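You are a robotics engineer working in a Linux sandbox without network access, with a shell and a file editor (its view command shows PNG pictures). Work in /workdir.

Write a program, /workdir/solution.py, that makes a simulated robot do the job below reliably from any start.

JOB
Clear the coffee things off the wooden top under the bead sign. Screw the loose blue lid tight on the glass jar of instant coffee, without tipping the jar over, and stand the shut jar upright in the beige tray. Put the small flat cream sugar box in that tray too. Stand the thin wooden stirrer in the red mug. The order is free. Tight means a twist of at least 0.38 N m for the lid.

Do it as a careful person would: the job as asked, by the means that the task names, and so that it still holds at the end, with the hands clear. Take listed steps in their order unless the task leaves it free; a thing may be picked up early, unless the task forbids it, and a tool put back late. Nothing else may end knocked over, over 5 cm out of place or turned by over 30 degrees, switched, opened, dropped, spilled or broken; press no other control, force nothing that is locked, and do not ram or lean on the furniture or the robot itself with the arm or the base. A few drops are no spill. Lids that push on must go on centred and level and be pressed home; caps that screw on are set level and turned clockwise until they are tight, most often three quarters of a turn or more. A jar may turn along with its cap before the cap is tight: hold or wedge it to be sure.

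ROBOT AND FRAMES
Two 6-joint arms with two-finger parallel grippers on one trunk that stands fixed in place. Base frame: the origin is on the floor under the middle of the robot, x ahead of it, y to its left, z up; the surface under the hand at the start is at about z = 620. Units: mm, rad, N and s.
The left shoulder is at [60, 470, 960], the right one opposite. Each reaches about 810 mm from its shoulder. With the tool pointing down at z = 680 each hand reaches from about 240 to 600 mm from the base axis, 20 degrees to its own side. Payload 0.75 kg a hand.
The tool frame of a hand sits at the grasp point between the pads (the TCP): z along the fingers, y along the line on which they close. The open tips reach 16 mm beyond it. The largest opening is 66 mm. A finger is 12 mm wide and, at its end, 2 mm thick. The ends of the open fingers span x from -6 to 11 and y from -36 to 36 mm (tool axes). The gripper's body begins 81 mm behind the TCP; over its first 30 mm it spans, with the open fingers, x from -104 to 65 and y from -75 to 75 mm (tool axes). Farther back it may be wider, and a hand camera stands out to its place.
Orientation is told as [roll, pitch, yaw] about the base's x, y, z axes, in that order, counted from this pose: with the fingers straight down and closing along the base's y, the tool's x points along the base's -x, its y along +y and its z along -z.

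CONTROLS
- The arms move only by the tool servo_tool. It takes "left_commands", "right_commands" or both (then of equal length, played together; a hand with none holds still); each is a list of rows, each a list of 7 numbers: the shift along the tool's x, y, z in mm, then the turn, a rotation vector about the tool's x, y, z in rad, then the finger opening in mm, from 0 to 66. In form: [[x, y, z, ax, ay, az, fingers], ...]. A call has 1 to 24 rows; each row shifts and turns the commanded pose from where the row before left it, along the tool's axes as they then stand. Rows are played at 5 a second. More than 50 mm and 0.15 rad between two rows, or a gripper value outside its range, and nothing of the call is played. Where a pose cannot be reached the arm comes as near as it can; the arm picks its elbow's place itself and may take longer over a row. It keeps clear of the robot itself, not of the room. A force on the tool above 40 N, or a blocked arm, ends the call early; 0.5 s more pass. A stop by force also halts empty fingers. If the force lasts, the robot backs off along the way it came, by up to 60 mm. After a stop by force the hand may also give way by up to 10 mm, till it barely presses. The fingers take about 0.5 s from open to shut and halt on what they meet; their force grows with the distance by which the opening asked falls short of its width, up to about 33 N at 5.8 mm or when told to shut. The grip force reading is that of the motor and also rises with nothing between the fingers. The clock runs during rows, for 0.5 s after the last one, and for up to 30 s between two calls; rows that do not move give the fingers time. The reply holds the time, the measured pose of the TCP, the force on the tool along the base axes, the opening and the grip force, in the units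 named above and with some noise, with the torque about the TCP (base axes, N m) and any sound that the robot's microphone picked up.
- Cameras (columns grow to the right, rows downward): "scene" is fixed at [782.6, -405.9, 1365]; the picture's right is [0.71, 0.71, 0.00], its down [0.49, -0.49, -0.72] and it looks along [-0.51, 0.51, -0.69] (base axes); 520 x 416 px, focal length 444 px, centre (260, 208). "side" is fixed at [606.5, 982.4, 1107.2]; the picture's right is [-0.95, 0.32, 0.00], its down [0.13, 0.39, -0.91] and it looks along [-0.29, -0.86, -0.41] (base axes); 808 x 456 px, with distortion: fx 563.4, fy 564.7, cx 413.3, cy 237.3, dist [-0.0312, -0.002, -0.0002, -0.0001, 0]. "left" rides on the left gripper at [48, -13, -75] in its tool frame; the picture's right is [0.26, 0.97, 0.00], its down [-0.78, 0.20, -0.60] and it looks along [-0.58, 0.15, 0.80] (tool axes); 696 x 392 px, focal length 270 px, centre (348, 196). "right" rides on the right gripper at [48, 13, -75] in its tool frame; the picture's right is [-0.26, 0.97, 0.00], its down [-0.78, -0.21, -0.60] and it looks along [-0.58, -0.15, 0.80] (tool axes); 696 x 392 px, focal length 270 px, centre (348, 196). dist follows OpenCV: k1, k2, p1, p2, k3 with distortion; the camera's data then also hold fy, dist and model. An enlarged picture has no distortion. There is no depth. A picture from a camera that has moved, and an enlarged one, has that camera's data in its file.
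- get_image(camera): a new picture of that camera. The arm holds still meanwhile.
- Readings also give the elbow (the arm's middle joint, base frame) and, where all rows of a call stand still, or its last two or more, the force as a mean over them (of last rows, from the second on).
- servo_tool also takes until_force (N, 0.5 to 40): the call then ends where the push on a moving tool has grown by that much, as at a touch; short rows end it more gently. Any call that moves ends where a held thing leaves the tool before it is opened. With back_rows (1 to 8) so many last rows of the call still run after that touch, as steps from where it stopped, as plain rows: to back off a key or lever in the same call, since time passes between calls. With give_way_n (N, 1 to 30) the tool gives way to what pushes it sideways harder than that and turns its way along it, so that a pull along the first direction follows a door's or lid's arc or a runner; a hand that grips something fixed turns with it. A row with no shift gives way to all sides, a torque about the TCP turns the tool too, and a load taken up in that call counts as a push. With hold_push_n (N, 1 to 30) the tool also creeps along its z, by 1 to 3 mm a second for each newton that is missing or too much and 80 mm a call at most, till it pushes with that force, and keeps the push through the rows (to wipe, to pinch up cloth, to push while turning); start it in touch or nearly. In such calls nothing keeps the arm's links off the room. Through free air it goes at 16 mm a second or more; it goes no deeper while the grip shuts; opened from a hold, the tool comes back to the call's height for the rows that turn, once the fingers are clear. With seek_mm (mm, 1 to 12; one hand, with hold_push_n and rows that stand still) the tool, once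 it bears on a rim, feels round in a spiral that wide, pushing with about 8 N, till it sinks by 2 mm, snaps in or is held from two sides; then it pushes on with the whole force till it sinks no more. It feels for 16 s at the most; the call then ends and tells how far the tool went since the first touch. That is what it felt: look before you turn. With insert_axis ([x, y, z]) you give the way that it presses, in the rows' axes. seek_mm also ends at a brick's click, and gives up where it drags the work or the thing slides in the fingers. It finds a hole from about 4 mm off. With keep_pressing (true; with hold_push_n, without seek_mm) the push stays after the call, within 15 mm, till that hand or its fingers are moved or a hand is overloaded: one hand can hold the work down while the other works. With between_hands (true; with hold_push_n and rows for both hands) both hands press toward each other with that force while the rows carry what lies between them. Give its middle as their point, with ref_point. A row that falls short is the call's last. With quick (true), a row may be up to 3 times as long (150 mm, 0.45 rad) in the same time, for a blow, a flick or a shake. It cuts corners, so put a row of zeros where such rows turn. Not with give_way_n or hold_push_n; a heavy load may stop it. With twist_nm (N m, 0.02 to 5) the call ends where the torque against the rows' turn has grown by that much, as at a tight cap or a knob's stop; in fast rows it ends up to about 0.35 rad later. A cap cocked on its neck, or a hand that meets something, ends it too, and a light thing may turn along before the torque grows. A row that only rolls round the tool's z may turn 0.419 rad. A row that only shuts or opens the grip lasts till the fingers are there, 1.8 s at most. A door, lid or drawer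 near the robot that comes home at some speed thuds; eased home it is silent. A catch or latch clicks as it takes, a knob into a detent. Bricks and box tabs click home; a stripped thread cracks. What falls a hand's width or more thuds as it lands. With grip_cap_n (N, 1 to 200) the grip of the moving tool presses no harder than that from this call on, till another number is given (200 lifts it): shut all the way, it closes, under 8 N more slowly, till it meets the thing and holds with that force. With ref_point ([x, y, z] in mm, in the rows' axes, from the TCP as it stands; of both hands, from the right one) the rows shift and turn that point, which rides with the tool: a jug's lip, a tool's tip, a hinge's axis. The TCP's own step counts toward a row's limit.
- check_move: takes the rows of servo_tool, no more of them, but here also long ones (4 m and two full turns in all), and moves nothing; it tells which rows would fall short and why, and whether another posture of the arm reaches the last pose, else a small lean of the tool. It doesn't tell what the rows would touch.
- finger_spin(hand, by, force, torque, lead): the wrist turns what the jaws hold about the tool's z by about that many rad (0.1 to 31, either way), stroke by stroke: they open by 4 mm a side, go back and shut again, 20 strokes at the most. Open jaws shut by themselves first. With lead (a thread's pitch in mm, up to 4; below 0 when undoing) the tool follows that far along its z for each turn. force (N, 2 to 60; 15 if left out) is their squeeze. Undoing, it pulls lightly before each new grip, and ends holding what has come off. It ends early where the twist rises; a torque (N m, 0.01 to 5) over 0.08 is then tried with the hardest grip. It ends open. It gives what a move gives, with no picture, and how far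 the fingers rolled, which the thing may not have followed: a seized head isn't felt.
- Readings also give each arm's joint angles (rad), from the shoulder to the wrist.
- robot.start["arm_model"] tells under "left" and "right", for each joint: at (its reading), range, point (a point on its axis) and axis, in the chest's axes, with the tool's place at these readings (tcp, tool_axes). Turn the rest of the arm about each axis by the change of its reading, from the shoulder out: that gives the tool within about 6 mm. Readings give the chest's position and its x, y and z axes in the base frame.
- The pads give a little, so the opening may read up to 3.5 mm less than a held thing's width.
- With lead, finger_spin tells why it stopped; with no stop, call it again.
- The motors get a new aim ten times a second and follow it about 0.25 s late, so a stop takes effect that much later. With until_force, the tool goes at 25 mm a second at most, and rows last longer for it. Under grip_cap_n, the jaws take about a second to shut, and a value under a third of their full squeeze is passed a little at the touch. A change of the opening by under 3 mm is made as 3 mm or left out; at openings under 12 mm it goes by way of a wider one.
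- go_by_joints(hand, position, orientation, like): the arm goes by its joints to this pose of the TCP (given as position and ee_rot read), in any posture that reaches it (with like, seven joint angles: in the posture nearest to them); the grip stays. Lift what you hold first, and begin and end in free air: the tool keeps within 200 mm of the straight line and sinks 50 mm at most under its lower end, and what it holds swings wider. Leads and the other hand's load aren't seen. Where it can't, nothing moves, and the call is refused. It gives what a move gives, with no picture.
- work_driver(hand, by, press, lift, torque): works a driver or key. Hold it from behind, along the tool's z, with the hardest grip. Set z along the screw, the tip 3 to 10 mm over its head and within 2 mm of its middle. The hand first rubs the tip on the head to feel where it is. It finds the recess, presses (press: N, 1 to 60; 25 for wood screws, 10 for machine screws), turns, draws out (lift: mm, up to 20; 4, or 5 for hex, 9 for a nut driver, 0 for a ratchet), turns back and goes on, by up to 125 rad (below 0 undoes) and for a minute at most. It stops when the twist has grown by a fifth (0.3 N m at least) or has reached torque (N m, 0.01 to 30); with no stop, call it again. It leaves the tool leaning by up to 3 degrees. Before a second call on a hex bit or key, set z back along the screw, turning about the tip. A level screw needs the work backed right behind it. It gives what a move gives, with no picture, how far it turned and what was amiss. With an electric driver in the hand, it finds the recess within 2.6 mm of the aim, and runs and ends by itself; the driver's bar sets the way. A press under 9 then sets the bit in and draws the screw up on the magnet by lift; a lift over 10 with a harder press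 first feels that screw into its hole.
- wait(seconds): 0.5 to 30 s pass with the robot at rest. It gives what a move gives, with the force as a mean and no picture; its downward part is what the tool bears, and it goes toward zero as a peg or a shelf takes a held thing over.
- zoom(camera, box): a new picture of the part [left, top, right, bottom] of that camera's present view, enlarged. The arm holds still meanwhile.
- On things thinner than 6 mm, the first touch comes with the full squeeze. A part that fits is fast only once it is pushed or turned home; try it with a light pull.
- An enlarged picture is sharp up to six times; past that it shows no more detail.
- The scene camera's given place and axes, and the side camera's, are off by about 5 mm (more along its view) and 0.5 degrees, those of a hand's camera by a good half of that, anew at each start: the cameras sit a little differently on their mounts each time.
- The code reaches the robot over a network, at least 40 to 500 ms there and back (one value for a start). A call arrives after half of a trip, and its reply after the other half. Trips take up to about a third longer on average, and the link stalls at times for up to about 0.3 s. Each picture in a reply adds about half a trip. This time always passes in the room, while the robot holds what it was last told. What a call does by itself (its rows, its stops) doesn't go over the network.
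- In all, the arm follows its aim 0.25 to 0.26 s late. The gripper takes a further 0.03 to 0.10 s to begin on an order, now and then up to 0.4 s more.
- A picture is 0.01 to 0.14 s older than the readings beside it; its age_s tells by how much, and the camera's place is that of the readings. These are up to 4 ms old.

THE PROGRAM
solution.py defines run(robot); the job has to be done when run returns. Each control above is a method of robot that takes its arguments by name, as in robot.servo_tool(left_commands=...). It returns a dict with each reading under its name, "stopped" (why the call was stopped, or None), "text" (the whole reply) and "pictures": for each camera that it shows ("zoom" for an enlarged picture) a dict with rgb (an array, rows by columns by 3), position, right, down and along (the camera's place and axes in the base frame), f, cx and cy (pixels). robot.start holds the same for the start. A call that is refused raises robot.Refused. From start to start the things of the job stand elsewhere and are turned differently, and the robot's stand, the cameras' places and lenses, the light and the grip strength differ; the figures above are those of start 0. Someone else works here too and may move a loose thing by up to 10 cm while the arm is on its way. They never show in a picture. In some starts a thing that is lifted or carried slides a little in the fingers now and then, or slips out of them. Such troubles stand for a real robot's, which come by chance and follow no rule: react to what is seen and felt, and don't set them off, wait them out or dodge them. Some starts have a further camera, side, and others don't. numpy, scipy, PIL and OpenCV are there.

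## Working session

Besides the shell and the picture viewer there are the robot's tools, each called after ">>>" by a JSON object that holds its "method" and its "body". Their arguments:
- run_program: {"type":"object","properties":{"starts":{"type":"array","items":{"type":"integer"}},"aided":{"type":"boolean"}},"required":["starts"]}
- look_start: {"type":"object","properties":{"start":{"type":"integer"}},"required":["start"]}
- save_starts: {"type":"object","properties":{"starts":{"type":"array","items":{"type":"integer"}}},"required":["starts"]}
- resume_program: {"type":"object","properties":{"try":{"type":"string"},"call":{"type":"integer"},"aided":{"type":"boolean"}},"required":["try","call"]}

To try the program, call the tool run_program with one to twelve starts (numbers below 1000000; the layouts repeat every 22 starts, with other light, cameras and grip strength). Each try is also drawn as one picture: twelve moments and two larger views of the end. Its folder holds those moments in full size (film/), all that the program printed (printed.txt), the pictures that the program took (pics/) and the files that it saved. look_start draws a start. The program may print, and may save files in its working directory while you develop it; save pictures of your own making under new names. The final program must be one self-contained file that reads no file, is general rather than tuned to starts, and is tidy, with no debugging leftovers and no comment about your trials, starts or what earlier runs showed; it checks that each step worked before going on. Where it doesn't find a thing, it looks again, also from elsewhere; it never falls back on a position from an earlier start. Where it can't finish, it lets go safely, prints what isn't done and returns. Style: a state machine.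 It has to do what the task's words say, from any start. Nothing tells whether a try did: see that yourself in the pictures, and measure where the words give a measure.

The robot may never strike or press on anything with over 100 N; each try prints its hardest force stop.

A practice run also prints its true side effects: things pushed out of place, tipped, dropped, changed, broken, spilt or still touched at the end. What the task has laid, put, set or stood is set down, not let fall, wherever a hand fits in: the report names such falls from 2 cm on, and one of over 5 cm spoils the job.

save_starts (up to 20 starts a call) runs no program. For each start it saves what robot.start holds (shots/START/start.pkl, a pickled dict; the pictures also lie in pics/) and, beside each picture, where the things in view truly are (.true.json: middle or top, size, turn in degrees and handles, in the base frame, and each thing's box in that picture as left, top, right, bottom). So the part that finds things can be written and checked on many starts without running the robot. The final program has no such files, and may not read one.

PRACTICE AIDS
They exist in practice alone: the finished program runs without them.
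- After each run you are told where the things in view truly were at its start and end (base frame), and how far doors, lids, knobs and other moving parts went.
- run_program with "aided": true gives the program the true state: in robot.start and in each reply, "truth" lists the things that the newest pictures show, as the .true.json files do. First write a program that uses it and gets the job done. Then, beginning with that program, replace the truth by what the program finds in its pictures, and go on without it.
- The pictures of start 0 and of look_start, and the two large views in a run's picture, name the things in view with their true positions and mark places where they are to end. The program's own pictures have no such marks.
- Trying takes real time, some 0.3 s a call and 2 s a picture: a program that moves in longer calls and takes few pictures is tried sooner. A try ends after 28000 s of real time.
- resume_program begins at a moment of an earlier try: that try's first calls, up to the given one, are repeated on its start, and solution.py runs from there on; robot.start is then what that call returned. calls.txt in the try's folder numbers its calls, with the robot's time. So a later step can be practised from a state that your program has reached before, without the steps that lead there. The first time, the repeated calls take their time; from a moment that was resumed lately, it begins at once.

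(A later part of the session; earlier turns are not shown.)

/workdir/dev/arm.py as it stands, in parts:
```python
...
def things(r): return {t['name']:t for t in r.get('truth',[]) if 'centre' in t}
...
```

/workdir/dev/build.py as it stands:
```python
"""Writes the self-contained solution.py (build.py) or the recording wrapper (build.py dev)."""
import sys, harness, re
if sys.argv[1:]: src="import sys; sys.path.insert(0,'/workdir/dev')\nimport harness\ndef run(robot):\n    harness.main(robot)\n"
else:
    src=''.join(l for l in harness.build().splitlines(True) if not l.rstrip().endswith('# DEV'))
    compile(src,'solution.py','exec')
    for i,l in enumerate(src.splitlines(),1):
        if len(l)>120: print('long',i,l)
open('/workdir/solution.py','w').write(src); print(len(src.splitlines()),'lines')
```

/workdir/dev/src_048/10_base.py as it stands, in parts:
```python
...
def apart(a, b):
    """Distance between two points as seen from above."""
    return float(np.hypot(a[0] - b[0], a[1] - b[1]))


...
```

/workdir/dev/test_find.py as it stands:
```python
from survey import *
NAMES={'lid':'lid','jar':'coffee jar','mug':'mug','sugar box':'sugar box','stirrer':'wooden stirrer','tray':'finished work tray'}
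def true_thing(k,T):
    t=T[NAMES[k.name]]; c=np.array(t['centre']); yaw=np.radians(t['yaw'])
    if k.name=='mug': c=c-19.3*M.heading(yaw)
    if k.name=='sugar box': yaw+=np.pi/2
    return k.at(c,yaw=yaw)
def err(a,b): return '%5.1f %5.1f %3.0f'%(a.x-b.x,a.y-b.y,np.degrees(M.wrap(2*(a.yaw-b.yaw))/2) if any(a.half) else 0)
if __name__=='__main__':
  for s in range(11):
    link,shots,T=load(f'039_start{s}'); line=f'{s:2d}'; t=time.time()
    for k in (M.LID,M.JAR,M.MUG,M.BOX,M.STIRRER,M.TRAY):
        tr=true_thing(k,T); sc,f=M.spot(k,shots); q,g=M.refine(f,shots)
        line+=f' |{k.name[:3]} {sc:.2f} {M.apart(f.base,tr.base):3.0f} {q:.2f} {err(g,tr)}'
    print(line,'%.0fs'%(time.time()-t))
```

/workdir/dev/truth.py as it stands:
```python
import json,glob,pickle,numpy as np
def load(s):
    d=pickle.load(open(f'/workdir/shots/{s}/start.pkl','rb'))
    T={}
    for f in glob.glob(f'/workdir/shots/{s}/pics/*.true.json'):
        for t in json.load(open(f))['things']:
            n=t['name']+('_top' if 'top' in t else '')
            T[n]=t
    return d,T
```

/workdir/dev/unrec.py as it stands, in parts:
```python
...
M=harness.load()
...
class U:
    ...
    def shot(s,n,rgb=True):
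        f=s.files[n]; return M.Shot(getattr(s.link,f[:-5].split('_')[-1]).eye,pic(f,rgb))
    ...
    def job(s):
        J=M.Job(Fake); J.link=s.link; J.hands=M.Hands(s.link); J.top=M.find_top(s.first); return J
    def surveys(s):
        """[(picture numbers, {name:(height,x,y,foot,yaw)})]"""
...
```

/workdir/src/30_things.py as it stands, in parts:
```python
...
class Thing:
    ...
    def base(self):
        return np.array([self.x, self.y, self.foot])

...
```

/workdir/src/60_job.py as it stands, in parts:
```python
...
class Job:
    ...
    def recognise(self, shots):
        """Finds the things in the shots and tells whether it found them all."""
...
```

```bash
cd /workdir/dev && cat > t_edge.py <<'E'
"""t_edge.py RUN..: recognition on all surveys of unrecorded runs against the cached result; lid fit qualities"""
from unrec import *
import re
for run in sys.argv[1:]:
    u=U(run); J=u.job(); out=[]
    for g,T in u.surveys():
        f=io.StringIO()
        with contextlib.redirect_stdout(f): ok=J.recognise([u.shot(n) for n in g])
        t=f.getvalue()
        m=re.search(r'lid score (\S+) quality (\[.*?\])',t)
        h=re.search(r'hollow (\[.*?\])',t)
        diff=[k for k in set(T)|set(J.things) if k not in T or k not in J.things or (k!='handle' and M.apart(T[k][1:3],J.things[k].base)>3)]
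        if m:
            q=np.array(m[2][1:-1].split(),float); hh=np.array(h[1][1:-1].split(),float) if h else []
            out.append(f"{q[0]:.2f}"+(f"/{q[1:].max():.2f}" if len(q)>1 else '')+f"h{np.median(hh) if len(hh) else -1:.2f}")
        if diff or not ok: out.append(f"!!{g[0]}{diff}{ok}")
    print(run,' '.join(out),flush=True)
E
(timeout 560 python3 t_plan.py > /tmp/plan.txt 2>&1; timeout 3000 python3 t_edge.py $(tail -10 /tmp/l) > /tmp/e2.txt 2>&1) &
timeout 3000 python3 t_edge.py $(head -12 /tmp/l) > /tmp/e1.txt 2>&1 &
sleep 400; cat /tmp/plan.txt /tmp/e1.txt /tmp/e2.txt
```

```text
0 24 l sug l0.5 h85 | 4 l jar l0.0 h18 | 4 cap | 24 l jar l0.0 h58 | 12 r sti l0.0 h300  6s
1 24 l jar l0.0 h18 | 24 r lid l0.0 h18 | 24 cap | 24 l jar l0.0 h58 | 12 l sug l0.5 h58 | 24 r sti l-0.3 h300  3s
2 24 l sug l0.3 h85 | 24 l jar l0.0 h18 | 24 r lid l0.0 h18 | 24 cap | 24 l jar l0.0 h58 | 24 r sti l-0.3 h300  2s
3 24 l sug l0.2 h85 | 24 l jar l0.0 h18 | 24 r lid l0.0 h18 | 24 cap | 24 l jar l0.0 h58 | 24 r sti l-0.3 h300  2s
4 24 l jar l0.2 h18 | 24 r lid l0.0 h18 | 24 cap | 24 l jar l0.2 h58 | 24 r sug l0.5 h18 | 12 l sug l0.0 h58 | 24 r sti l-0.3 h300  2s
5 24 l sug l0.5 h85 | 24 l jar l0.0 h18 | 24 r lid l0.0 h18 | 24 cap | 24 l jar l0.0 h58 | 4 r sti l0.0 h300  2s
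6 24 l sug l0.2 h85 | 24 l jar l0.0 h18 | 24 r lid l0.0 h18 | 24 cap | 24 l jar l0.0 h58 | 12 r sti l-0.1 h300  3s
7 12 l sug l0.3 h58 | 24 l jar l0.0 h18 | 24 r lid l0.5 h58 | 24 cap | 24 l jar l0.0 h58 | 24 r sti l-0.3 h300  1s
8 24 l sug l0.6 h85 | 24 l jar l0.0 h18 | 24 r lid l0.0 h18 | 24 cap | 12 l jar l0.0 h58 | 24 r sti l-0.3 h300  1s
9 24 l jar l0.2 h18 | 24 r lid l0.0 h18 | 24 cap | 24 l jar l0.0 h58 | 12 l sug l0.5 h58 | 24 r sti l-0.3 h300  2s
10 12 r jar l0.5 h18 | 12 r lid l0.0 h18 | 12 cap | 24 l jar l0.0 h58 | 24 r sug l0.5 h18 | 12 l sug l0.0 h58 | 24 r sti l-0.3 h300  2s
11 12 r jar l0.5 h18 | 12 r lid l0.0 h18 | 12 cap | 24 l jar l0.0 h58 | 24 r sug l0.6 h85 | 12 l sug l0.0 h58 | 24 r sti l-0.1 h300  3s
12 12 l jar l0.0 h18 | 12 cap | 24 l jar l0.0 h58 | 12 l sug l0.2 h58 | 12 r sti l0.2 h300  2s
13 24 l sug l0.5 h85 | 24 l jar l0.0 h58 | 24 r lid l0.0 h18 | 24 cap | 24 l jar l0.0 h58 | 24 r sti l-0.3 h300  2s
14 24 l sug l0.3 h85 | 24 l jar l0.0 h18 | 24 r lid l0.0 h18 | 24 cap | 24 l jar l0.0 h58 | 24 r sti l-0.3 h300  2s
15 24 l sug l0.6 h85 | 24 l jar l0.0 h58 | 24 r lid l0.6 h18 | 24 cap | 24 l jar l0.0 h58 | 12 r sti l-0.3 h300  1s
16 24 l sug l0.3 h85 | 24 l jar l0.0 h18 | 24 r lid l0.0 h18 | 24 cap | 24 l jar l0.0 h58 | 24 r sti l-0.3 h300  1s
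17 12 l jar l0.2 h18 | 12 r lid l0.0 h18 | 12 cap | 24 l jar l0.0 h58 | 12 l sug l0.3 h58 | 24 r sti l-0.3 h300  5s
18 24 l sug l0.3 h85 | 24 l jar l0.0 h18 | 24 cap | 24 l jar l0.0 h58 | 24 r sti l-0.1 h300  1s
19 24 l sug l0.3 h85 | 24 l jar l0.0 h18 | 24 r lid l0.5 h58 | 24 cap | 24 l jar l0.0 h58 | 24 r sti l-0.1 h300  1s
20 24 l sug l0.0 h85 | 24 l jar l0.0 h18 | 24 r lid l0.0 h18 | 24 cap | 24 l jar l0.0 h58 | 24 r sti l-0.3 h300  4s
21 24 l jar l0.5 h18 | 24 r lid l0.0 h18 | 24 cap | 24 l jar l0.0 h58 | 12 r sug l0.2 h18 | 12 l sug l0.0 h58 | 24 r sti l-0.3 h300  3s
048_start12 0.98h0.08 1.00h0.10 1.00h0.09 1.00h0.08 1.00h0.10
048_start13 0.75/0.38h0.10 0.81h0.12 1.00h0.10 0.97h0.05
048_start14 0.71/0.35h0.10 0.78/0.42h0.11 1.00h0.10 0.94h0.05 0.98h0.07 0.24/0.70h-1.00 !!426['lid on its edge']True 0.24/0.69h-1.00 !!496['lid on its edge']True
048_start16 0.82h0.08 0.84h0.10 1.00h0.10 0.95h0.06
048_start17 0.96h0.08 1.00h0.09 1.00h0.09
048_start18 0.93h0.09 1.00h0.10 1.00h0.10
048_start19 0.68/0.37h0.09 0.72/0.43h0.10 0.92h0.10 1.00h0.09
048_start2 0.91h0.08 0.95h0.08 1.00h0.08 1.00h0.09
048_start20 0.96h0.08 0.99h0.09 1.00h0.09 1.00h0.08
048_start21 1.00h0.07 1.00h0.08 1.00h0.10
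050_start47 0.75/0.40h0.09 0.87h0.10 0.86h0.10 1.00h0.10 1.00h0.09
050_start48 0.89h0.09 1.00h0.09 1.00h0.08
050_start49 0.94h0.08 0.94h0.11 1.00h0.10 1.00h0.11
050_start50 0.92h0.08 1.00h0.10 1.00h0.10 1.00h0.09 0.82h0.62 !!229['lid', 'upturned lid']False 0.95h0.53 !!286['lid', 'upturned lid']True 1.00h0.94 !!337['lid', 'upturned lid']True 1.00h0.98 !!391['lid', 'upturned lid']True 1.00h0.93 !!461['lid', 'upturned lid']True 1.00h0.93 !!520['lid', 'upturned lid']True 1.00h0.96 !!579['lid', 'upturned lid']True 1.00h0.90 !!627['lid', 'upturned lid']True 1.00h0.94 !!690['lid', 'upturned lid']True 0.99h0.94 !!740['lid', 'upturned lid']True 0.99h0.99 !!798['lid', 'upturned lid']True 1.00h0.94 !!851['lid', 'upturned lid']True
050_start51 0.82h0.08 0.89h0.10 0.91h0.10 1.00h0.09
050_start52 0.87h0.11 0.93h0.11 1.00h0.11 1.00h0.10
050_start53 1.00h0.07 1.00h0.10 1.00h0.10
050_start54 1.00h0.08 1.00h0.08 1.00h0.11
050_start55 0.91h0.08 1.00h0.08 0.97h0.11
```

```bash
cd /workdir/dev && sleep 45; tail -n 2 /tmp/e1.txt | cut -c1-200; tail -n 1 /tmp/e2.txt; pgrep -f t_edge; cat harness.py; python3 build.py; python3 build.py dev
```

```text
050_start44 0.90h0.07 0.94h0.09 0.89h0.10 !!365['stirrer']True !!441['stirrer']True !!590['stirrer']True !!665['stirrer']True
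050_start45 0.85h0.09 0.98h0.10 1.00h0.10 1.00h0.11 0.23/0.47h-1.00 !!364[]False
050_start59 0.84h0.08 1.00h0.08 1.00h0.09
"""Records (and replays) the robot's replies while the real program runs."""
import pickle, cv2, numpy as np, os, glob, time
def pack(r):
    r=dict(r)
    if r.get('pictures'): r['pictures']={k:{**p,'rgb':cv2.imencode('.png',p['rgb'])[1]} for k,p in r['pictures'].items()}
    return r
def unpack(r):
    r=dict(r)
    if r.get('pictures'): r['pictures']={k:{**p,'rgb':cv2.imdecode(p['rgb'],1)} for k,p in r['pictures'].items()}
    return r
def records(run):
    out=[]
    for f in sorted(glob.glob(f'/workdir/runs/{run}/rec*.pkl')):
        with open(f,'rb') as fh:
            while True:
                try: out.append(pickle.load(fh))
                except EOFError: break
    return out
class EndOfRecord(BaseException): pass
class Robot:
    class Refused(Exception): pass
    def __init__(s,live=None,src=None,upto=None,verbose=False):
        s.live=live; s.old=records(src) if src else []; s.n=0; s.verbose=verbose; s.truth={}; s.size=0
        if live is not None: s.Refused=live.Refused
        if upto is not None: s.old=s.old[:upto+1]
        s.start=unpack(s.old[0][2]) if s.old else live.start
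        s.note(s.start); s.keep(s.old[0] if s.old else ('start',{},pack(s.start)))
    def note(s,r):
        for t in r.get('truth') or []:
            if 'centre' in t: s.truth[t['name']]=t
    def keep(s,rec):
        if s.live is None: return
        b=pickle.dumps(rec); s.size+=len(b)
        with open('rec%02d.pkl'%(s.size//30e6),'ab') as f: f.write(b)
    def __getattr__(s,name):
        def call(**kw):
            s.n+=1
            if s.n<len(s.old):
                rec=s.old[s.n]
                if rec[0]!=name: raise RuntimeError(f'replay diverges at {s.n}: {rec[0]} vs {name}')
            elif s.live is None: raise EndOfRecord
            else:
                try: rec=(name,kw,pack(getattr(s.live,name)(**kw)))
                except s.Refused as e: rec=(name,kw,str(e))
            s.keep(rec)
            if isinstance(rec[2],str): raise s.Refused(rec[2])
            r=unpack(rec[2]); s.note(r); r.pop('truth',None); return r
        return call
def build():
    src=''.join(open(f).read() for f in sorted(glob.glob('/workdir/src/*.py')))
    return src
def load():
    import types, sys, linecache
    src=build(); m=types.ModuleType('main'); sys.modules['main']=m
    linecache.cache['main.py']=(len(src),None,src.splitlines(True),'main.py')
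    exec(compile(src,'main.py','exec'),m.__dict__); return m
def main(robot,src=None,upto=None):
    """Runs the program with its prints going to log.txt; only setbacks and the end are shown."""
    import contextlib, traceback
    cv2.setNumThreads(1); np.set_printoptions(suppress=True,linewidth=200); open('main.py','w').write(build())
    with open('log.txt','w',buffering=1) as f, contextlib.redirect_stdout(f):
        try: load().run(Robot(robot,src,upto))
        except Exception: traceback.print_exc(file=f)
    import resource; open('mem.txt','w').write(str(resource.getrusage(0)))
    lines=open('log.txt').read().splitlines()
    for l in lines[:-1]:
        if 'Setback' in l: print(l[l.index('Setback'):][:110])
    print(lines[-1][:200])
1649 lines
4 lines
```

```bash
cd /workdir/dev && cat > /tmp/x.py <<'E'
import sys; sys.path.insert(0,'/workdir/dev')
from unrec import *
u=U('050_start44'); J=u.job()
for g,T in u.surveys():
    f=io.StringIO()
    with contextlib.redirect_stdout(f): ok=J.recognise([u.shot(n) for n in g])
    t=J.things.get('stirrer')
    print(g[0],len(g),np.round(T.get('stirrer',[0]),2),t and (t.base.round(1),round(t.yaw,2)),[l for l in f.getvalue().splitlines() if 'stirrer' in l])
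E
python3 /tmp/x.py
```

```text
5 16 [   4.    470.51 -132.69  620.      0.1 ] (array([ 470.5, -132.7,  620. ]), np.float64(0.1)) ['   stirrer 620 score 0.84 quality 0.90 [ 470.5 -132.7  620. ]']
78 8 [   4.    470.61 -132.79  620.      0.1 ] (array([ 470. , -132.7,  620. ]), np.float64(0.1)) ['   stirrer 620 score 0.87 quality 0.96 [ 470.  -132.7  620. ]']
139 8 [   4.    470.6  -132.79  620.      0.1 ] (array([ 470.6, -132.7,  620. ]), np.float64(0.1)) ['   stirrer 620 score 0.88 quality 0.96 [ 470.6 -132.7  620. ]']
205 8 [   4.    470.3  -132.89  620.      0.1 ] (array([ 470.3, -132.8,  620. ]), np.float64(0.1)) ['   stirrer 620 score 0.87 quality 0.96 [ 470.3 -132.8  620. ]']
271 8 [   4.    470.2  -132.89  620.      0.1 ] (array([ 470.1, -132.8,  620. ]), np.float64(0.1)) ['   stirrer 620 score 0.87 quality 0.96 [ 470.1 -132.8  620. ]']
316 8 [   4.    470.2  -132.89  620.      0.1 ] (array([ 470.1, -132.8,  620. ]), np.float64(0.1)) ['   stirrer 620 score 0.87 quality 0.95 [ 470.1 -132.8  620. ]']
365 8 [   4.    470.31 -132.79  620.      0.1 ] (array([ 474.9, -132.3,  620. ]), np.float64(0.1)) ['   stirrer 620 score 0.86 quality 0.90 [ 474.9 -132.3  620. ]']
403 8 [   4.    470.5  -132.99  620.      0.1 ] (array([ 470.6, -132.9,  620. ]), np.float64(0.1)) ['   stirrer 620 score 0.88 quality 0.96 [ 470.6 -132.9  620. ]']
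441 8 [   4.    470.1  -132.79  620.      0.1 ] (array([ 475.2, -132.2,  620. ]), np.float64(0.1)) ['   stirrer 620 score 0.87 quality 0.90 [ 475.2 -132.2  620. ]']
478 8 [   4.    470.01 -132.79  620.      0.11] (array([ 470. , -132.8,  620. ]), np.float64(0.11)) ['   stirrer 620 score 0.87 quality 0.96 [ 470.  -132.8  620. ]']
516 8 [   4.    470.01 -132.89  620.      0.1 ] (array([ 469.9, -132.7,  620. ]), np.float64(0.1)) ['   stirrer 620 score 0.87 quality 0.96 [ 469.9 -132.7  620. ]']
553 8 [   4.    470.2  -132.99  620.      0.1 ] (array([ 470.5, -132.9,  620. ]), np.float64(0.1)) ['   stirrer 620 score 0.87 quality 0.96 [ 470.5 -132.9  620. ]']
590 8 [   4.    470.7  -132.89  620.      0.1 ] (array([ 475.2, -132.4,  620. ]), np.float64(0.1)) ['   stirrer 620 score 0.87 quality 0.90 [ 475.2 -132.4  620. ]']
627 8 [   4.    470.4  -132.79  620.      0.1 ] (array([ 469.9, -132.8,  620. ]), np.float64(0.1)) ['   stirrer 620 score 0.87 quality 0.96 [ 469.9 -132.8  620. ]']
665 8 [   4.    470.21 -132.79  620.      0.1 ] (array([ 474.9, -132.2,  620. ]), np.float64(0.1)) ['   stirrer 620 score 0.87 quality 0.90 [ 474.9 -132.2  620. ]']
702 8 [   4.    470.6  -132.89  620.      0.1 ] (array([ 470.6, -132.8,  620. ]), np.float64(0.1)) ['   stirrer 620 score 0.87 quality 0.96 [ 470.6 -132.8  620. ]']
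739 8 [   4.    470.01 -132.89  620.      0.1 ] (array([ 469.9, -132.8,  620. ]), np.float64(0.1)) ['   stirrer 620 score 0.87 quality 0.96 [ 469.9 -132.8  620. ]']
776 8 [   4.    470.21 -132.79  620.      0.1 ] (array([ 469.9, -132.8,  620. ]), np.float64(0.1)) ['   stirrer 620 score 0.87 quality 0.96 [ 469.9 -132.8  620. ]']
813 8 [   4.    470.6  -132.89  620.      0.1 ] (array([ 470.6, -132.8,  620. ]), np.float64(0.1)) ['   stirrer 620 score 0.87 quality 0.96 [ 470.6 -132.8  620. ]']
```

>>> {"method": "run_program", "body": {"starts": [46,56,57,58,60,61,62,63,64,65,66,72], "aided": true}}

```text
start 46: the program ran to its end; ended at 669 s after 445 calls; force stops 0; side effects: none; picture: runs/057_start46/film.png
truly, at the start (base frame, mm): coffee jar middle [358.0, 73.0, 701.0], turned 113.0 degrees; wooden stirrer middle [415.0, -317.0, 622.0], turned 93.0 degrees; staff mug0 top [574.0, -128.0, 626.0], turned -93.0 degrees; finished work tray top [454.0, 354.0, 622.0], turned -40.0 degrees; sugar box middle [516.0, 97.0, 626.0], turned 170.0 degrees; lid middle [360.0, -90.0, 633.0], turned -90.0 degrees; finished work tray middle [454.0, 354.0, 640.0], turned -40.0 degrees; mug middle [573.0, -147.0, 668.0], turned -93.0 degrees
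truly, at the end (base frame, mm): coffee jar middle [412.0, 392.0, 705.0], turned 134.0 degrees; wooden stirrer middle [596.0, -121.0, 688.0], turned 17.0 degrees; staff mug0 top [574.0, -128.0, 626.0], turned -93.0 degrees; finished work tray top [454.0, 354.0, 622.0], turned -40.0 degrees; sugar box middle [517.0, 370.0, 630.0], turned -102.0 degrees; lid middle [412.0, 392.0, 777.0], turned 66.0 degrees; finished work tray middle [454.0, 354.0, 640.0], turned -40.0 degrees; mug middle [573.0, -147.0, 668.0], turned -93.0 degrees
truly, parts that move: second top second small parts cabinet drawer slides from 0 (shut) to 125 (open) mm: 0 at the start, 0 to 0 on the way, 0 at the end; top plan chest drawer slides from 0 (shut) to 613 (open) mm: 0 at the start, 0 to 0 on the way, 0 at the end; top left small parts cabinet drawer slides from 0 (shut) to 125 (open) mm: 0 at the start, 0 to 0 on the way, 0 at the end; top second small parts cabinet drawer slides from 0 (shut) to 125 (open) mm: 0 at the start, 0 to 0 on the way, 0 at the end; capsule machine crank turns from 0 (shut) to 1110 (open) degrees: 0 at the start, 0 to 0 on the way, 0 at the end; second top right small parts cabinet drawer slides from 0 (shut) to 125 (open) mm: 0 at the start, 0 to 0 on the way, 0 at the end; second top third small parts cabinet drawer slides from 0 (shut) to 125 (open) mm: 0 at the start, 0 to 0 on the way, 0 at the end; second plan chest drawer slides from 0 (shut) to 613 (open) mm: -0 at the start, -0 to -0 on the way, -0 at the end
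Setback: the sugar box is not where it was expected.
The job is done.

start 56: the program ran to its end; ended at 509 s after 398 calls; force stops 0; side effects: none; picture: runs/057_start56/film.png
truly, at the start (base frame, mm): coffee jar middle [442.0, 150.0, 701.0], turned -29.0 degrees; wooden stirrer middle [286.0, -103.0, 622.0], turned -8.0 degrees; staff mug0 top [432.0, -172.0, 626.0], turned 12.0 degrees; finished work tray top [440.0, 412.0, 622.0], turned -38.0 degrees; sugar box middle [413.0, 37.0, 626.0], turned -91.0 degrees; mug middle [450.0, -168.0, 668.0], turned 12.0 degrees; lid middle [310.0, 10.0, 633.0], turned -90.0 degrees; finished work tray middle [440.0, 412.0, 640.0], turned -38.0 degrees; star charm middle [787.0, 279.0, 853.0], turned -88.0 degrees; round bead middle [787.0, 217.0, 860.0], turned 165.0 degrees; star charm middle [785.0, 315.0, 853.0], turned 148.0 degrees; round bead middle [787.0, 183.0, 860.0], turned -71.0 degrees; button middle [787.0, 377.0, 853.0], turned -105.0 degrees; button middle [787.0, 411.0, 853.0], turned 131.0 degrees; button middle [787.0, 280.0, 780.0], turned -156.0 degrees; star charm middle [818.0, 280.0, 853.0], turned 179.0 degrees
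truly, at the end (base frame, mm): coffee jar middle [396.0, 447.0, 705.0], turned -8.0 degrees; wooden stirrer middle [452.0, -160.0, 688.0], turned -150.0 degrees; staff mug0 top [432.0, -172.0, 626.0], turned 12.0 degrees; finished work tray top [440.0, 412.0, 622.0], turned -38.0 degrees; sugar box middle [490.0, 377.0, 630.0], turned -16.0 degrees; lid middle [396.0, 447.0, 778.0], turned 124.0 degrees; capsule machine crank middle [580.0, -580.0, 901.0], turned to 0.0 degrees (shut 0.0, open 1110.0); mug middle [450.0, -168.0, 668.0], turned 12.0 degrees; finished work tray middle [440.0, 412.0, 640.0], turned -38.0 degrees; hopper capsule middle [649.0, -520.0, 1065.0], turned -91.0 degrees; hopper capsule middle [649.0, -570.0, 1065.0], turned -90.0 degrees; hopper capsule middle [674.0, -545.0, 1100.0], turned -90.0 degrees; hopper capsule middle [649.0, -620.0, 1065.0], turned -89.0 degrees
truly, parts that move: capsule machine crank turns from 0 (shut) to 1110 (open) degrees: 0 at the start, 0 to 0 on the way, 0 at the end; top right small parts cabinet drawer slides from 0 (shut) to 125 (open) mm: 0 at the start, 0 to 0 on the way, 0 at the end; top third small parts cabinet drawer slides from 0 (shut) to 125 (open) mm: 0 at the start, 0 to 0 on the way, 0 at the end; top plan chest drawer slides from 0 (shut) to 613 (open) mm: 0 at the start, 0 to 0 on the way, 0 at the end; second top second small parts cabinet drawer slides from 0 (shut) to 125 (open) mm: 0 at the start, 0 to 0 on the way, 0 at the end; top second small parts cabinet drawer slides from 0 (shut) to 125 (open) mm: 0 at the start, 0 to 0 on the way, 0 at the end; top left small parts cabinet drawer slides from 0 (shut) to 125 (open) mm: 0 at the start, 0 to 0 on the way, 0 at the end; second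 plan chest drawer slides from 0 (shut) to 613 (open) mm: -0 at the start, -0 to -0 on the way, -0 at the end
Setback: the stirrer is not where it was expected.
The job is done.

start 57: the program ran to its end; ended at 564 s after 409 calls; force stops 0; side effects: none; picture: runs/057_start57/film.png
truly, at the start (base frame, mm): coffee jar middle [327.0, 47.0, 701.0], turned 180.0 degrees; wooden stirrer middle [262.0, -226.0, 622.0], turned 128.0 degrees; staff mug0 top [491.0, -212.0, 626.0], turned 24.0 degrees; finished work tray top [348.0, 363.0, 622.0], turned -100.0 degrees; sugar box middle [565.0, 122.0, 626.0], turned 161.0 degrees; mug middle [508.0, -204.0, 668.0], turned 24.0 degrees; lid middle [310.0, -40.0, 633.0], turned -90.0 degrees; finished work tray middle [348.0, 363.0, 640.0], turned -100.0 degrees; star charm middle [787.0, 229.0, 853.0], turned -88.0 degrees; star charm middle [785.0, 265.0, 853.0], turned 148.0 degrees; round bead middle [787.0, 167.0, 860.0], turned 165.0 degrees; round bead middle [786.0, 134.0, 860.0], turned -71.0 degrees; button middle [786.0, 327.0, 853.0], turned -105.0 degrees; button middle [786.0, 230.0, 780.0], turned -156.0 degrees; button middle [786.0, 264.0, 780.0], turned 80.0 degrees; star charm middle [786.0, 169.0, 780.0], turned 97.0 degrees
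truly, at the end (base frame, mm): coffee jar middle [359.0, 420.0, 705.0], turned -154.0 degrees; wooden stirrer middle [513.0, -202.0, 690.0], turned -148.0 degrees; staff mug0 top [491.0, -212.0, 626.0], turned 24.0 degrees; finished work tray top [348.0, 363.0, 622.0], turned -101.0 degrees; sugar box middle [342.0, 310.0, 630.0], turned 63.0 degrees; lid middle [359.0, 420.0, 777.0], turned 161.0 degrees; finished work tray middle [348.0, 363.0, 640.0], turned -101.0 degrees; mug middle [508.0, -204.0, 668.0], turned 24.0 degrees; capsule machine crank middle [580.0, -630.0, 901.0], turned to 0.0 degrees (shut 0.0, open 1110.0); hopper capsule middle [649.0, -569.0, 1065.0], turned -91.0 degrees
truly, parts that move: capsule machine crank turns from 0 (shut) to 1110 (open) degrees: 0 at the start, 0 to 0 on the way, 0 at the end; top second small parts cabinet drawer slides from 0 (shut) to 125 (open) mm: 0 at the start, 0 to 0 on the way, 0 at the end; second top right small parts cabinet drawer slides from 0 (shut) to 125 (open) mm: 0 at the start, 0 to 0 on the way, 0 at the end; top plan chest drawer slides from 0 (shut) to 613 (open) mm: 0 at the start, 0 to 0 on the way, 0 at the end; second plan chest drawer slides from 0 (shut) to 613 (open) mm: -0 at the start, -0 to -0 on the way, -0 at the end
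The job is done.

start 58: the program ran to its end; ended at 722 s after 409 calls; force stops 0; side effects: none; picture: runs/057_start58/film.png
truly, at the start (base frame, mm): coffee jar middle [309.0, 63.0, 701.0], turned 91.0 degrees; wooden stirrer middle [318.0, -144.0, 622.0], turned -36.0 degrees; staff mug0 top [453.0, -70.0, 626.0], turned -3.0 degrees; finished work tray top [328.0, 333.0, 622.0], turned 79.0 degrees; sugar box middle [547.0, 150.0, 626.0], turned 57.0 degrees; lid middle [310.0, -40.0, 633.0], turned -90.0 degrees; mug middle [472.0, -71.0, 668.0], turned -3.0 degrees; finished work tray middle [328.0, 333.0, 640.0], turned 79.0 degrees; star charm middle [785.0, 265.0, 853.0], turned 148.0 degrees; star charm middle [787.0, 229.0, 853.0], turned -88.0 degrees; button middle [787.0, 327.0, 853.0], turned -105.0 degrees; button middle [787.0, 361.0, 853.0], turned 131.0 degrees; round bead middle [787.0, 167.0, 860.0], turned 165.0 degrees; top plan chest drawer middle [509.0, 80.0, 532.0], slid to 0.0 (shut 0.0, open 613.0); round bead middle [787.0, 133.0, 860.0], turned -71.0 degrees; round bead middle [787.0, 424.0, 860.0], turned -122.0 degrees
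truly, at the end (base frame, mm): coffee jar middle [336.0, 390.0, 705.0], turned 112.0 degrees; wooden stirrer middle [469.0, -56.0, 688.0], turned 40.0 degrees; staff mug0 top [453.0, -70.0, 626.0], turned -3.0 degrees; finished work tray top [328.0, 333.0, 622.0], turned 79.0 degrees; sugar box middle [321.0, 279.0, 630.0], turned -13.0 degrees; lid middle [336.0, 390.0, 777.0], turned 73.0 degrees; finished work tray middle [328.0, 333.0, 640.0], turned 79.0 degrees; mug middle [472.0, -71.0, 668.0], turned -3.0 degrees
truly, parts that move: top plan chest drawer slides from 0 (shut) to 613 (open) mm: 0 at the start, 0 to 0 on the way, 0 at the end; top third small parts cabinet drawer slides from 0 (shut) to 125 (open) mm: 0 at the start, 0 to 0 on the way, 0 at the end; second top second small parts cabinet drawer slides from 0 (shut) to 125 (open) mm: 0 at the start, 0 to 0 on the way, 0 at the end; second top third small parts cabinet drawer slides from 0 (shut) to 125 (open) mm: 0 at the start, 0 to 0 on the way, 0 at the end; second second second small parts cabinet drawer slides from 0 (shut) to 125 (open) mm: 0 at the start, 0 to 0 on the way, 0 at the end; top second small parts cabinet drawer slides from 0 (shut) to 125 (open) mm: 0 at the start, 0 to 0 on the way, 0 at the end; top left small parts cabinet drawer slides from 0 (shut) to 125 (open) mm: 0 at the start, 0 to 0 on the way, 0 at the end; second top right small parts cabinet drawer slides from 0 (shut) to 125 (open) mm: 0 at the start, 0 to 0 on the way, 0 at the end
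The job is done.

start 60: the program ran to its end; ended at 535 s after 412 calls; force stops 0; side effects: none; picture: runs/057_start60/film.png
truly, at the start (base frame, mm): coffee jar middle [305.0, 74.0, 701.0], turned -9.0 degrees; wooden stirrer middle [296.0, -305.0, 622.0], turned -46.0 degrees; staff mug0 top [498.0, -151.0, 626.0], turned 32.0 degrees; finished work tray top [392.0, 359.0, 622.0], turned 113.0 degrees; sugar box middle [459.0, 55.0, 626.0], turned 98.0 degrees; mug middle [514.0, -141.0, 668.0], turned 32.0 degrees; lid middle [310.0, -40.0, 633.0], turned -90.0 degrees; finished work tray middle [392.0, 359.0, 640.0], turned 113.0 degrees; letter S bead middle [786.0, -69.0, 859.0], turned -98.0 degrees; letter S bead middle [786.0, -103.0, 859.0], turned -62.0 degrees; letter R bead middle [786.0, -6.0, 859.0], turned -62.0 degrees; letter T bead middle [786.0, -166.0, 859.0], turned -98.0 degrees; letter R bead middle [787.0, 28.0, 859.0], turned -98.0 degrees; letter M bead middle [786.0, -69.0, 786.0], turned -98.0 degrees; letter M bead middle [786.0, -103.0, 786.0], turned -62.0 degrees; letter L bead middle [786.0, -6.0, 786.0], turned -62.0 degrees
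truly, at the end (base frame, mm): coffee jar middle [371.0, 409.0, 705.0], turned 28.0 degrees; wooden stirrer middle [512.0, -137.0, 689.0], turned 42.0 degrees; staff mug0 top [498.0, -151.0, 626.0], turned 32.0 degrees; finished work tray top [392.0, 359.0, 622.0], turned 113.0 degrees; sugar box middle [415.0, 307.0, 630.0], turned 134.0 degrees; lid middle [371.0, 409.0, 778.0], turned 158.0 degrees; finished work tray middle [392.0, 359.0, 640.0], turned 113.0 degrees; capsule machine crank middle [580.0, -630.0, 901.0], turned to 0.0 degrees (shut 0.0, open 1110.0); mug middle [514.0, -141.0, 668.0], turned 32.0 degrees; hopper capsule middle [649.0, -570.0, 1065.0], turned -91.0 degrees; hopper capsule middle [649.0, -620.0, 1065.0], turned -90.0 degrees
truly, parts that move: top third small parts cabinet drawer slides from 0 (shut) to 125 (open) mm: 0 at the start, 0 to 0 on the way, 0 at the end; top right small parts cabinet drawer slides from 0 (shut) to 125 (open) mm: 0 at the start, 0 to 0 on the way, 0 at the end; top second small parts cabinet drawer slides from 0 (shut) to 125 (open) mm: 0 at the start, 0 to 0 on the way, 0 at the end; second third small parts cabinet drawer slides from 0 (shut) to 125 (open) mm: 0 at the start, 0 to 0 on the way, 0 at the end; second top third small parts cabinet drawer slides from 0 (shut) to 125 (open) mm: 0 at the start, 0 to 0 on the way, 0 at the end; second top second small parts cabinet drawer slides from 0 (shut) to 125 (open) mm: 0 at the start, 0 to 0 on the way, 0 at the end; top plan chest drawer slides from 0 (shut) to 613 (open) mm: 0 at the start, 0 to 0 on the way, 0 at the end; second second second small parts cabinet drawer slides from 0 (shut) to 125 (open) mm: 0 at the start, 0 to 0 on the way, 0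 at the end
The job is done.

start 61: the program ran to its end; ended at 542 s after 408 calls; force stops 0; side effects: none; picture: runs/057_start61/film.png
truly, at the start (base frame, mm): coffee jar middle [384.0, 48.0, 701.0], turned 94.0 degrees; wooden stirrer middle [312.0, -369.0, 622.0], turned -131.0 degrees; staff mug0 top [548.0, -280.0, 626.0], turned -71.0 degrees; finished work tray top [484.0, 267.0, 622.0], turned 114.0 degrees; sugar box middle [483.0, 47.0, 626.0], turned 119.0 degrees; lid middle [310.0, -90.0, 633.0], turned -90.0 degrees; finished work tray middle [484.0, 267.0, 640.0], turned 114.0 degrees; mug middle [554.0, -298.0, 668.0], turned -71.0 degrees
truly, at the end (base frame, mm): coffee jar middle [461.0, 320.0, 705.0], turned 108.0 degrees; wooden stirrer middle [571.0, -279.0, 688.0], turned -173.0 degrees; staff mug0 top [548.0, -280.0, 626.0], turned -71.0 degrees; finished work tray top [484.0, 267.0, 622.0], turned 114.0 degrees; sugar box middle [520.0, 220.0, 630.0], turned -121.0 degrees; lid middle [461.0, 320.0, 778.0], turned 62.0 degrees; mug middle [554.0, -298.0, 668.0], turned -71.0 degrees; finished work tray middle [484.0, 267.0, 640.0], turned 114.0 degrees
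truly, parts that move: top third small parts cabinet drawer slides from 0 (shut) to 125 (open) mm: 0 at the start, 0 to 0 on the way, 0 at the end; top second small parts cabinet drawer slides from 0 (shut) to 125 (open) mm: 0 at the start, 0 to 0 on the way, 0 at the end; top right small parts cabinet drawer slides from 0 (shut) to 125 (open) mm: 0 at the start, 0 to 0 on the way, 0 at the end; top left small parts cabinet drawer slides from 0 (shut) to 125 (open) mm: 0 at the start, 0 to 0 on the way, 0 at the end; second left small parts cabinet drawer slides from 0 (shut) to 125 (open) mm: 0 at the start, 0 to 0 on the way, 0 at the end; second second small parts cabinet drawer slides from 0 (shut) to 125 (open) mm: 0 at the start, 0 to 0 on the way, 0 at the end; top plan chest drawer slides from 0 (shut) to 613 (open) mm: 0 at the start, 0 to 0 on the way, 0 at the end; capsule machine crank turns from 0 (shut) to 1110 (open) degrees: 0 at the start, 0 to 0 on the way, 0 at the end
The job is done.

start 62: the program ran to its end; ended at 588 s after 465 calls; force stops 1, the hardest at 40 N; side effects: none; picture: runs/057_start62/film.png
truly, at the start (base frame, mm): coffee jar middle [295.0, 160.0, 701.0], turned 143.0 degrees; wooden stirrer middle [308.0, -202.0, 622.0], turned 38.0 degrees; staff mug0 top [511.0, -132.0, 626.0], turned 41.0 degrees; finished work tray top [461.0, 377.0, 622.0], turned -161.0 degrees; sugar box middle [464.0, 41.0, 626.0], turned -60.0 degrees; mug middle [525.0, -120.0, 668.0], turned 41.0 degrees; finished work tray middle [461.0, 377.0, 640.0], turned -161.0 degrees; lid middle [310.0, 10.0, 633.0], turned -90.0 degrees; star charm middle [785.0, 315.0, 853.0], turned 148.0 degrees; star charm middle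 [787.0, 279.0, 853.0], turned -88.0 degrees; button middle [787.0, 377.0, 853.0], turned -105.0 degrees; button middle [787.0, 411.0, 853.0], turned 131.0 degrees; round bead middle [787.0, 217.0, 860.0], turned 165.0 degrees; button middle [787.0, 314.0, 780.0], turned 80.0 degrees; round bead middle [787.0, 183.0, 860.0], turned -71.0 degrees; round bead middle [787.0, 377.0, 787.0], turned -173.0 degrees
truly, at the end (base frame, mm): coffee jar middle [416.0, 386.0, 705.0], turned 160.0 degrees; wooden stirrer middle [517.0, -128.0, 680.0], turned 29.0 degrees; staff mug0 top [511.0, -132.0, 626.0], turned 41.0 degrees; finished work tray top [473.0, 405.0, 622.0], turned -171.0 degrees; sugar box middle [529.0, 414.0, 630.0], turned -41.0 degrees; lid middle [416.0, 386.0, 778.0], turned 111.0 degrees; capsule machine crank middle [580.0, -580.0, 901.0], turned to 0.0 degrees (shut 0.0, open 1110.0); finished work tray middle [473.0, 405.0, 640.0], turned -171.0 degrees; hopper capsule middle [649.0, -520.0, 1065.0], turned -91.0 degrees; mug middle [525.0, -120.0, 668.0], turned 41.0 degrees; hopper capsule middle [700.0, -520.0, 1065.0], turned -90.0 degrees; hopper capsule middle [674.0, -545.0, 1100.0], turned -90.0 degrees
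truly, parts that move: capsule machine crank turns from 0 (shut) to 1110 (open) degrees: 0 at the start, 0 to 0 on the way, 0 at the end; top right small parts cabinet drawer slides from 0 (shut) to 125 (open) mm: 0 at the start, 0 to 0 on the way, 0 at the end; top third small parts cabinet drawer slides from 0 (shut) to 125 (open) mm: 0 at the start, 0 to 0 on the way, 0 at the end; top plan chest drawer slides from 0 (shut) to 613 (open) mm: 0 at the start, 0 to 0 on the way, 0 at the end; second top third small parts cabinet drawer slides from 0 (shut) to 125 (open) mm: 0 at the start, 0 to 0 on the way, 0 at the end; second top second small parts cabinet drawer slides from 0 (shut) to 125 (open) mm: 0 at the start, 0 to 0 on the way, 0 at the end; second top right small parts cabinet drawer slides from 0 (shut) to 125 (open) mm: 0 at the start, 0 to 0 on the way, 0 at the end; second second third small parts cabinet drawer slides from 0 (shut) to 125 (open) mm: 0 at the start, 0 to 0 on the way, 0 at the end
Setback: the left arm was stopped: stopped in row 8 (left hand): the held thing left the tool; the commanded p
Setback: the left arm was stopped: stopped in row 8 (left hand): the force on the tool passed its limit at 40 
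The job is done.

start 63: the program ran to its end; ended at 557 s after 416 calls; force stops 0; side effects: none; picture: runs/057_start63/film.png
truly, at the start (base frame, mm): coffee jar middle [339.0, 109.0, 701.0], turned 173.0 degrees; wooden stirrer middle [361.0, -231.0, 622.0], turned -167.0 degrees; staff mug0 top [552.0, -118.0, 626.0], turned 87.0 degrees; finished work tray top [596.0, 385.0, 622.0], turned -149.0 degrees; sugar box middle [512.0, 80.0, 626.0], turned 41.0 degrees; lid middle [360.0, 10.0, 633.0], turned -90.0 degrees; mug middle [553.0, -99.0, 668.0], turned 87.0 degrees
truly, at the end (base frame, mm): coffee jar middle [637.0, 408.0, 705.0], turned -159.0 degrees; wooden stirrer middle [573.0, -109.0, 688.0], turned -145.0 degrees; staff mug0 top [552.0, -118.0, 626.0], turned 87.0 degrees; finished work tray top [596.0, 385.0, 622.0], turned -149.0 degrees; sugar box middle [557.0, 346.0, 630.0], turned 0.0 degrees; lid middle [637.0, 408.0, 778.0], turned 122.0 degrees; capsule machine crank middle [630.0, -580.0, 901.0], turned to 0.0 degrees (shut 0.0, open 1110.0); mug middle [553.0, -99.0, 668.0], turned 87.0 degrees; finished work tray middle [596.0, 385.0, 640.0], turned -149.0 degrees
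truly, parts that move: top right small parts cabinet drawer slides from 0 (shut) to 125 (open) mm: 0 at the start, 0 to 0 on the way, 0 at the end; top third small parts cabinet drawer slides from 0 (shut) to 125 (open) mm: 0 at the start, 0 to 0 on the way, 0 at the end; top plan chest drawer slides from 0 (shut) to 613 (open) mm: 0 at the start, 0 to 0 on the way, 0 at the end; capsule machine crank turns from 0 (shut) to 1110 (open) degrees: 0 at the start, 0 to 0 on the way, 0 at the end; top second small parts cabinet drawer slides from 0 (shut) to 125 (open) mm: 0 at the start, 0 to 0 on the way, 0 at the end; second top right small parts cabinet drawer slides from 0 (shut) to 125 (open) mm: 0 at the start, 0 to 0 on the way, 0 at the end; second plan chest drawer slides from 0 (shut) to 613 (open) mm: -0 at the start, -0 to -0 on the way, -0 at the end; third plan chest drawer slides from 0 (shut) to 613 (open) mm: 0 at the start, 0 to 0 on the way, 0 at the end
The job is done.

start 64: the program ran to its end; ended at 588 s after 459 calls; force stops 0; side effects: none; picture: runs/057_start64/film.png
truly, at the start (base frame, mm): coffee jar middle [272.0, 99.0, 701.0], turned 90.0 degrees; wooden stirrer middle [328.0, -333.0, 622.0], turned -34.0 degrees; staff mug0 top [587.0, -113.0, 626.0], turned 113.0 degrees; finished work tray top [420.0, 418.0, 622.0], turned 152.0 degrees; sugar box middle [453.0, 112.0, 626.0], turned 111.0 degrees; finished work tray middle [420.0, 418.0, 640.0], turned 152.0 degrees; lid middle [310.0, -40.0, 633.0], turned -90.0 degrees; button middle [786.0, 361.0, 853.0], turned 131.0 degrees; button middle [786.0, 327.0, 853.0], turned -105.0 degrees; round bead middle [787.0, 425.0, 860.0], turned -122.0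 degrees; round bead middle [787.0, 458.0, 860.0], turned 114.0 degrees; star charm middle [785.0, 265.0, 853.0], turned 148.0 degrees; round bead middle [786.0, 361.0, 787.0], turned 63.0 degrees; round bead middle [787.0, 328.0, 787.0], turned -173.0 degrees; star charm middle [785.0, 425.0, 780.0], turned 170.0 degrees; star charm middle [787.0, 229.0, 853.0], turned -88.0 degrees
truly, at the end (base frame, mm): coffee jar middle [366.0, 445.0, 705.0], turned 144.0 degrees; wooden stirrer middle [607.0, -105.0, 687.0], turned 30.0 degrees; staff mug0 top [587.0, -113.0, 626.0], turned 113.0 degrees; finished work tray top [420.0, 418.0, 622.0], turned 152.0 degrees; sugar box middle [470.0, 392.0, 630.0], turned 78.0 degrees; lid middle [366.0, 445.0, 778.0], turned 91.0 degrees; finished work tray middle [420.0, 418.0, 640.0], turned 152.0 degrees; capsule machine crank middle [580.0, -630.0, 901.0], turned to 0.0 degrees (shut 0.0, open 1110.0); hopper capsule middle [649.0, -569.0, 1065.0], turned -91.0 degrees; hopper capsule middle [700.0, -569.0, 1065.0], turned -90.0 degrees; mug middle [580.0, -96.0, 668.0], turned 113.0 degrees
truly, parts that move: top third small parts cabinet drawer slides from 0 (shut) to 125 (open) mm: 0 at the start, 0 to 0 on the way, 0 at the end; top right small parts cabinet drawer slides from 0 (shut) to 125 (open) mm: 0 at the start, 0 to 0 on the way, 0 at the end; top second small parts cabinet drawer slides from 0 (shut) to 125 (open) mm: 0 at the start, 0 to 0 on the way, 0 at the end; second third small parts cabinet drawer slides from 0 (shut) to 125 (open) mm: 0 at the start, 0 to 0 on the way, 0 at the end; second top third small parts cabinet drawer slides from 0 (shut) to 125 (open) mm: 0 at the start, 0 to 0 on the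 way, 0 at the end; top plan chest drawer slides from 0 (shut) to 613 (open) mm: 0 at the start, 0 to 0 on the way, 0 at the end; second top second small parts cabinet drawer slides from 0 (shut) to 125 (open) mm: 0 at the start, 0 to 0 on the way, 0 at the end; second second third small parts cabinet drawer slides from 0 (shut) to 125 (open) mm: 0 at the start, 0 to 0 on the way, 0 at the end
Setback: the left arm was stopped: stopped in row 1 (left hand): the held thing left the tool; the commanded p
The job is done.

start 65: the program ran to its end; ended at 603 s after 468 calls; force stops 0; side effects: none; picture: runs/057_start65/film.png
truly, at the start (base frame, mm): coffee jar middle [488.0, 51.0, 701.0], turned 130.0 degrees; wooden stirrer middle [311.0, -342.0, 622.0], turned -94.0 degrees; staff mug0 top [510.0, -158.0, 626.0], turned 170.0 degrees; finished work tray top [492.0, 336.0, 622.0], turned -35.0 degrees; sugar box middle [451.0, -56.0, 626.0], turned 157.0 degrees; lid middle [310.0, -90.0, 633.0], turned -90.0 degrees; mug middle [492.0, -155.0, 668.0], turned 170.0 degrees
truly, at the end (base frame, mm): coffee jar middle [443.0, 364.0, 705.0], turned 122.0 degrees; wooden stirrer middle [530.0, -149.0, 687.0], turned -147.0 degrees; staff mug0 top [510.0, -158.0, 626.0], turned 170.0 degrees; finished work tray top [492.0, 336.0, 622.0], turned -35.0 degrees; sugar box middle [538.0, 303.0, 630.0], turned 0.0 degrees; lid middle [443.0, 364.0, 777.0], turned 59.0 degrees; mug middle [492.0, -155.0, 668.0], turned 170.0 degrees; finished work tray middle [492.0, 336.0, 640.0], turned -35.0 degrees; capsule machine crank middle [580.0, -680.0, 901.0], turned to 0.0 degrees (shut 0.0, open 1110.0)
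truly, parts that move: top left small parts cabinet drawer slides from 0 (shut) to 125 (open) mm: 0 at the start, 0 to 0 on the way, 0 at the end; capsule machine crank turns from 0 (shut) to 1110 (open) degrees: 0 at the start, 0 to 0 on the way, 0 at the end; top plan chest drawer slides from 0 (shut) to 613 (open) mm: 0 at the start, 0 to 0 on the way, 0 at the end; second plan chest drawer slides from 0 (shut) to 613 (open) mm: -0 at the start, -0 to -0 on the way, -0 at the end; third plan chest drawer slides from 0 (shut) to 613 (open) mm: 0 at the start, 0 to 0 on the way, 0 at the end; fourth plan chest drawer slides from 0 (shut) to 613 (open) mm: -0 at the start, -0 to -0 on the way, -0 at the end
The job is done.

start 66: the program ran to its end; ended at 775 s after 486 calls; force stops 0; side effects: none; picture: runs/057_start66/film.png
truly, at the start (base frame, mm): coffee jar middle [256.0, 176.0, 701.0], turned 21.0 degrees; wooden stirrer middle [470.0, -134.0, 622.0], turned -174.0 degrees; staff mug0 top [362.0, -33.0, 626.0], turned -2.0 degrees; finished work tray top [361.0, 405.0, 622.0], turned -40.0 degrees; sugar box middle [619.0, 189.0, 626.0], turned -34.0 degrees; mug middle [381.0, -34.0, 668.0], turned -2.0 degrees; lid middle [310.0, 60.0, 633.0], turned -90.0 degrees; finished work tray middle [361.0, 405.0, 640.0], turned -40.0 degrees; letter S bead middle [786.0, -3.0, 859.0], turned -62.0 degrees; letter S bead middle [787.0, 31.0, 859.0], turned -98.0 degrees
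truly, at the end (base frame, mm): coffee jar middle [318.0, 452.0, 705.0], turned 47.0 degrees; wooden stirrer middle [375.0, -16.0, 689.0], turned 55.0 degrees; staff mug0 top [362.0, -33.0, 626.0], turned -2.0 degrees; finished work tray top [361.0, 405.0, 622.0], turned -40.0 degrees; sugar box middle [400.0, 349.0, 630.0], turned -84.0 degrees; lid middle [318.0, 452.0, 778.0], turned 123.0 degrees; finished work tray middle [361.0, 405.0, 640.0], turned -40.0 degrees; mug middle [381.0, -34.0, 668.0], turned -2.0 degrees
truly, parts that move: top right small parts cabinet drawer slides from 0 (shut) to 125 (open) mm: 0 at the start, 0 to 0 on the way, 0 at the end; top plan chest drawer slides from 0 (shut) to 613 (open) mm: 0 at the start, 0 to 0 on the way, 0 at the end; top third small parts cabinet drawer slides from 0 (shut) to 125 (open) mm: 0 at the start, 0 to 0 on the way, 0 at the end; top second small parts cabinet drawer slides from 0 (shut) to 125 (open) mm: 0 at the start, 0 to 0 on the way, 0 at the end; second top right small parts cabinet drawer slides from 0 (shut) to 125 (open) mm: 0 at the start, 0 to 0 on the way, 0 at the end; capsule machine crank turns from 0 (shut) to 1110 (open) degrees: 0 at the start, 0 to 0 on the way, 0 at the end; second plan chest drawer slides from 0 (shut) to 613 (open) mm: -0 at the start, -0 to -0 on the way, -0 at the end; bottom right small parts cabinet drawer slides from 0 (shut) to 125 (open) mm: 0 at the start, 0 to 0 on the way, 0 at the end
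The job is done.

start 72: the program ran to its end; ended at 615 s after 403 calls; force stops 0; side effects: none; picture: runs/057_start72/film.png
truly, at the start (base frame, mm): coffee jar middle [373.0, 69.0, 701.0], turned 120.0 degrees; wooden stirrer middle [443.0, -253.0, 622.0], turned -151.0 degrees; staff mug0 top [523.0, -54.0, 626.0], turned -56.0 degrees; finished work tray top [461.0, 395.0, 622.0], turned -115.0 degrees; sugar box middle [485.0, 128.0, 626.0], turned 1.0 degrees; lid middle [310.0, -40.0, 633.0], turned -90.0 degrees; mug middle [533.0, -69.0, 668.0], turned -56.0 degrees; finished work tray middle [461.0, 395.0, 640.0], turned -115.0 degrees
truly, at the end (base frame, mm): coffee jar middle [485.0, 448.0, 705.0], turned 148.0 degrees; wooden stirrer middle [540.0, -40.0, 688.0], turned -141.0 degrees; staff mug0 top [523.0, -54.0, 626.0], turned -56.0 degrees; finished work tray top [461.0, 395.0, 622.0], turned -115.0 degrees; sugar box middle [438.0, 346.0, 630.0], turned 28.0 degrees; lid middle [485.0, 448.0, 777.0], turned 63.0 degrees; finished work tray middle [461.0, 395.0, 640.0], turned -115.0 degrees; capsule machine crank middle [580.0, -630.0, 901.0], turned to 0.0 degrees (shut 0.0, open 1110.0); hopper capsule middle [649.0, -569.0, 1065.0], turned -91.0 degrees; mug middle [533.0, -69.0, 668.0], turned -56.0 degrees; hopper capsule middle [700.0, -569.0, 1065.0], turned -90.0 degrees
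truly, parts that move: top third small parts cabinet drawer slides from 0 (shut) to 125 (open) mm: 0 at the start, 0 to 0 on the way, 0 at the end; top right small parts cabinet drawer slides from 0 (shut) to 125 (open) mm: 0 at the start, 0 to 0 on the way, 0 at the end; top second small parts cabinet drawer slides from 0 (shut) to 125 (open) mm: 0 at the start, 0 to 0 on the way, 0 at the end; second third small parts cabinet drawer slides from 0 (shut) to 125 (open) mm: 0 at the start, 0 to 0 on the way, 0 at the end; second right small parts cabinet drawer slides from 0 (shut) to 125 (open) mm: 0 at the start, 0 to 0 on the way, 0 at the end; top plan chest drawer slides from 0 (shut) to 613 (open) mm: 0 at the start, 0 to 0 on the way, 0 at the end; second top second small parts cabinet drawer slides from 0 (shut) to 125 (open) mm: 0 at the start, 0 to 0 on the way, 0 at the end; second top third small parts cabinet drawer slides from 0 (shut) to 125 (open) mm: 0 at the start, 0 to 0 on the way, 0 at the end
The job is done.
```

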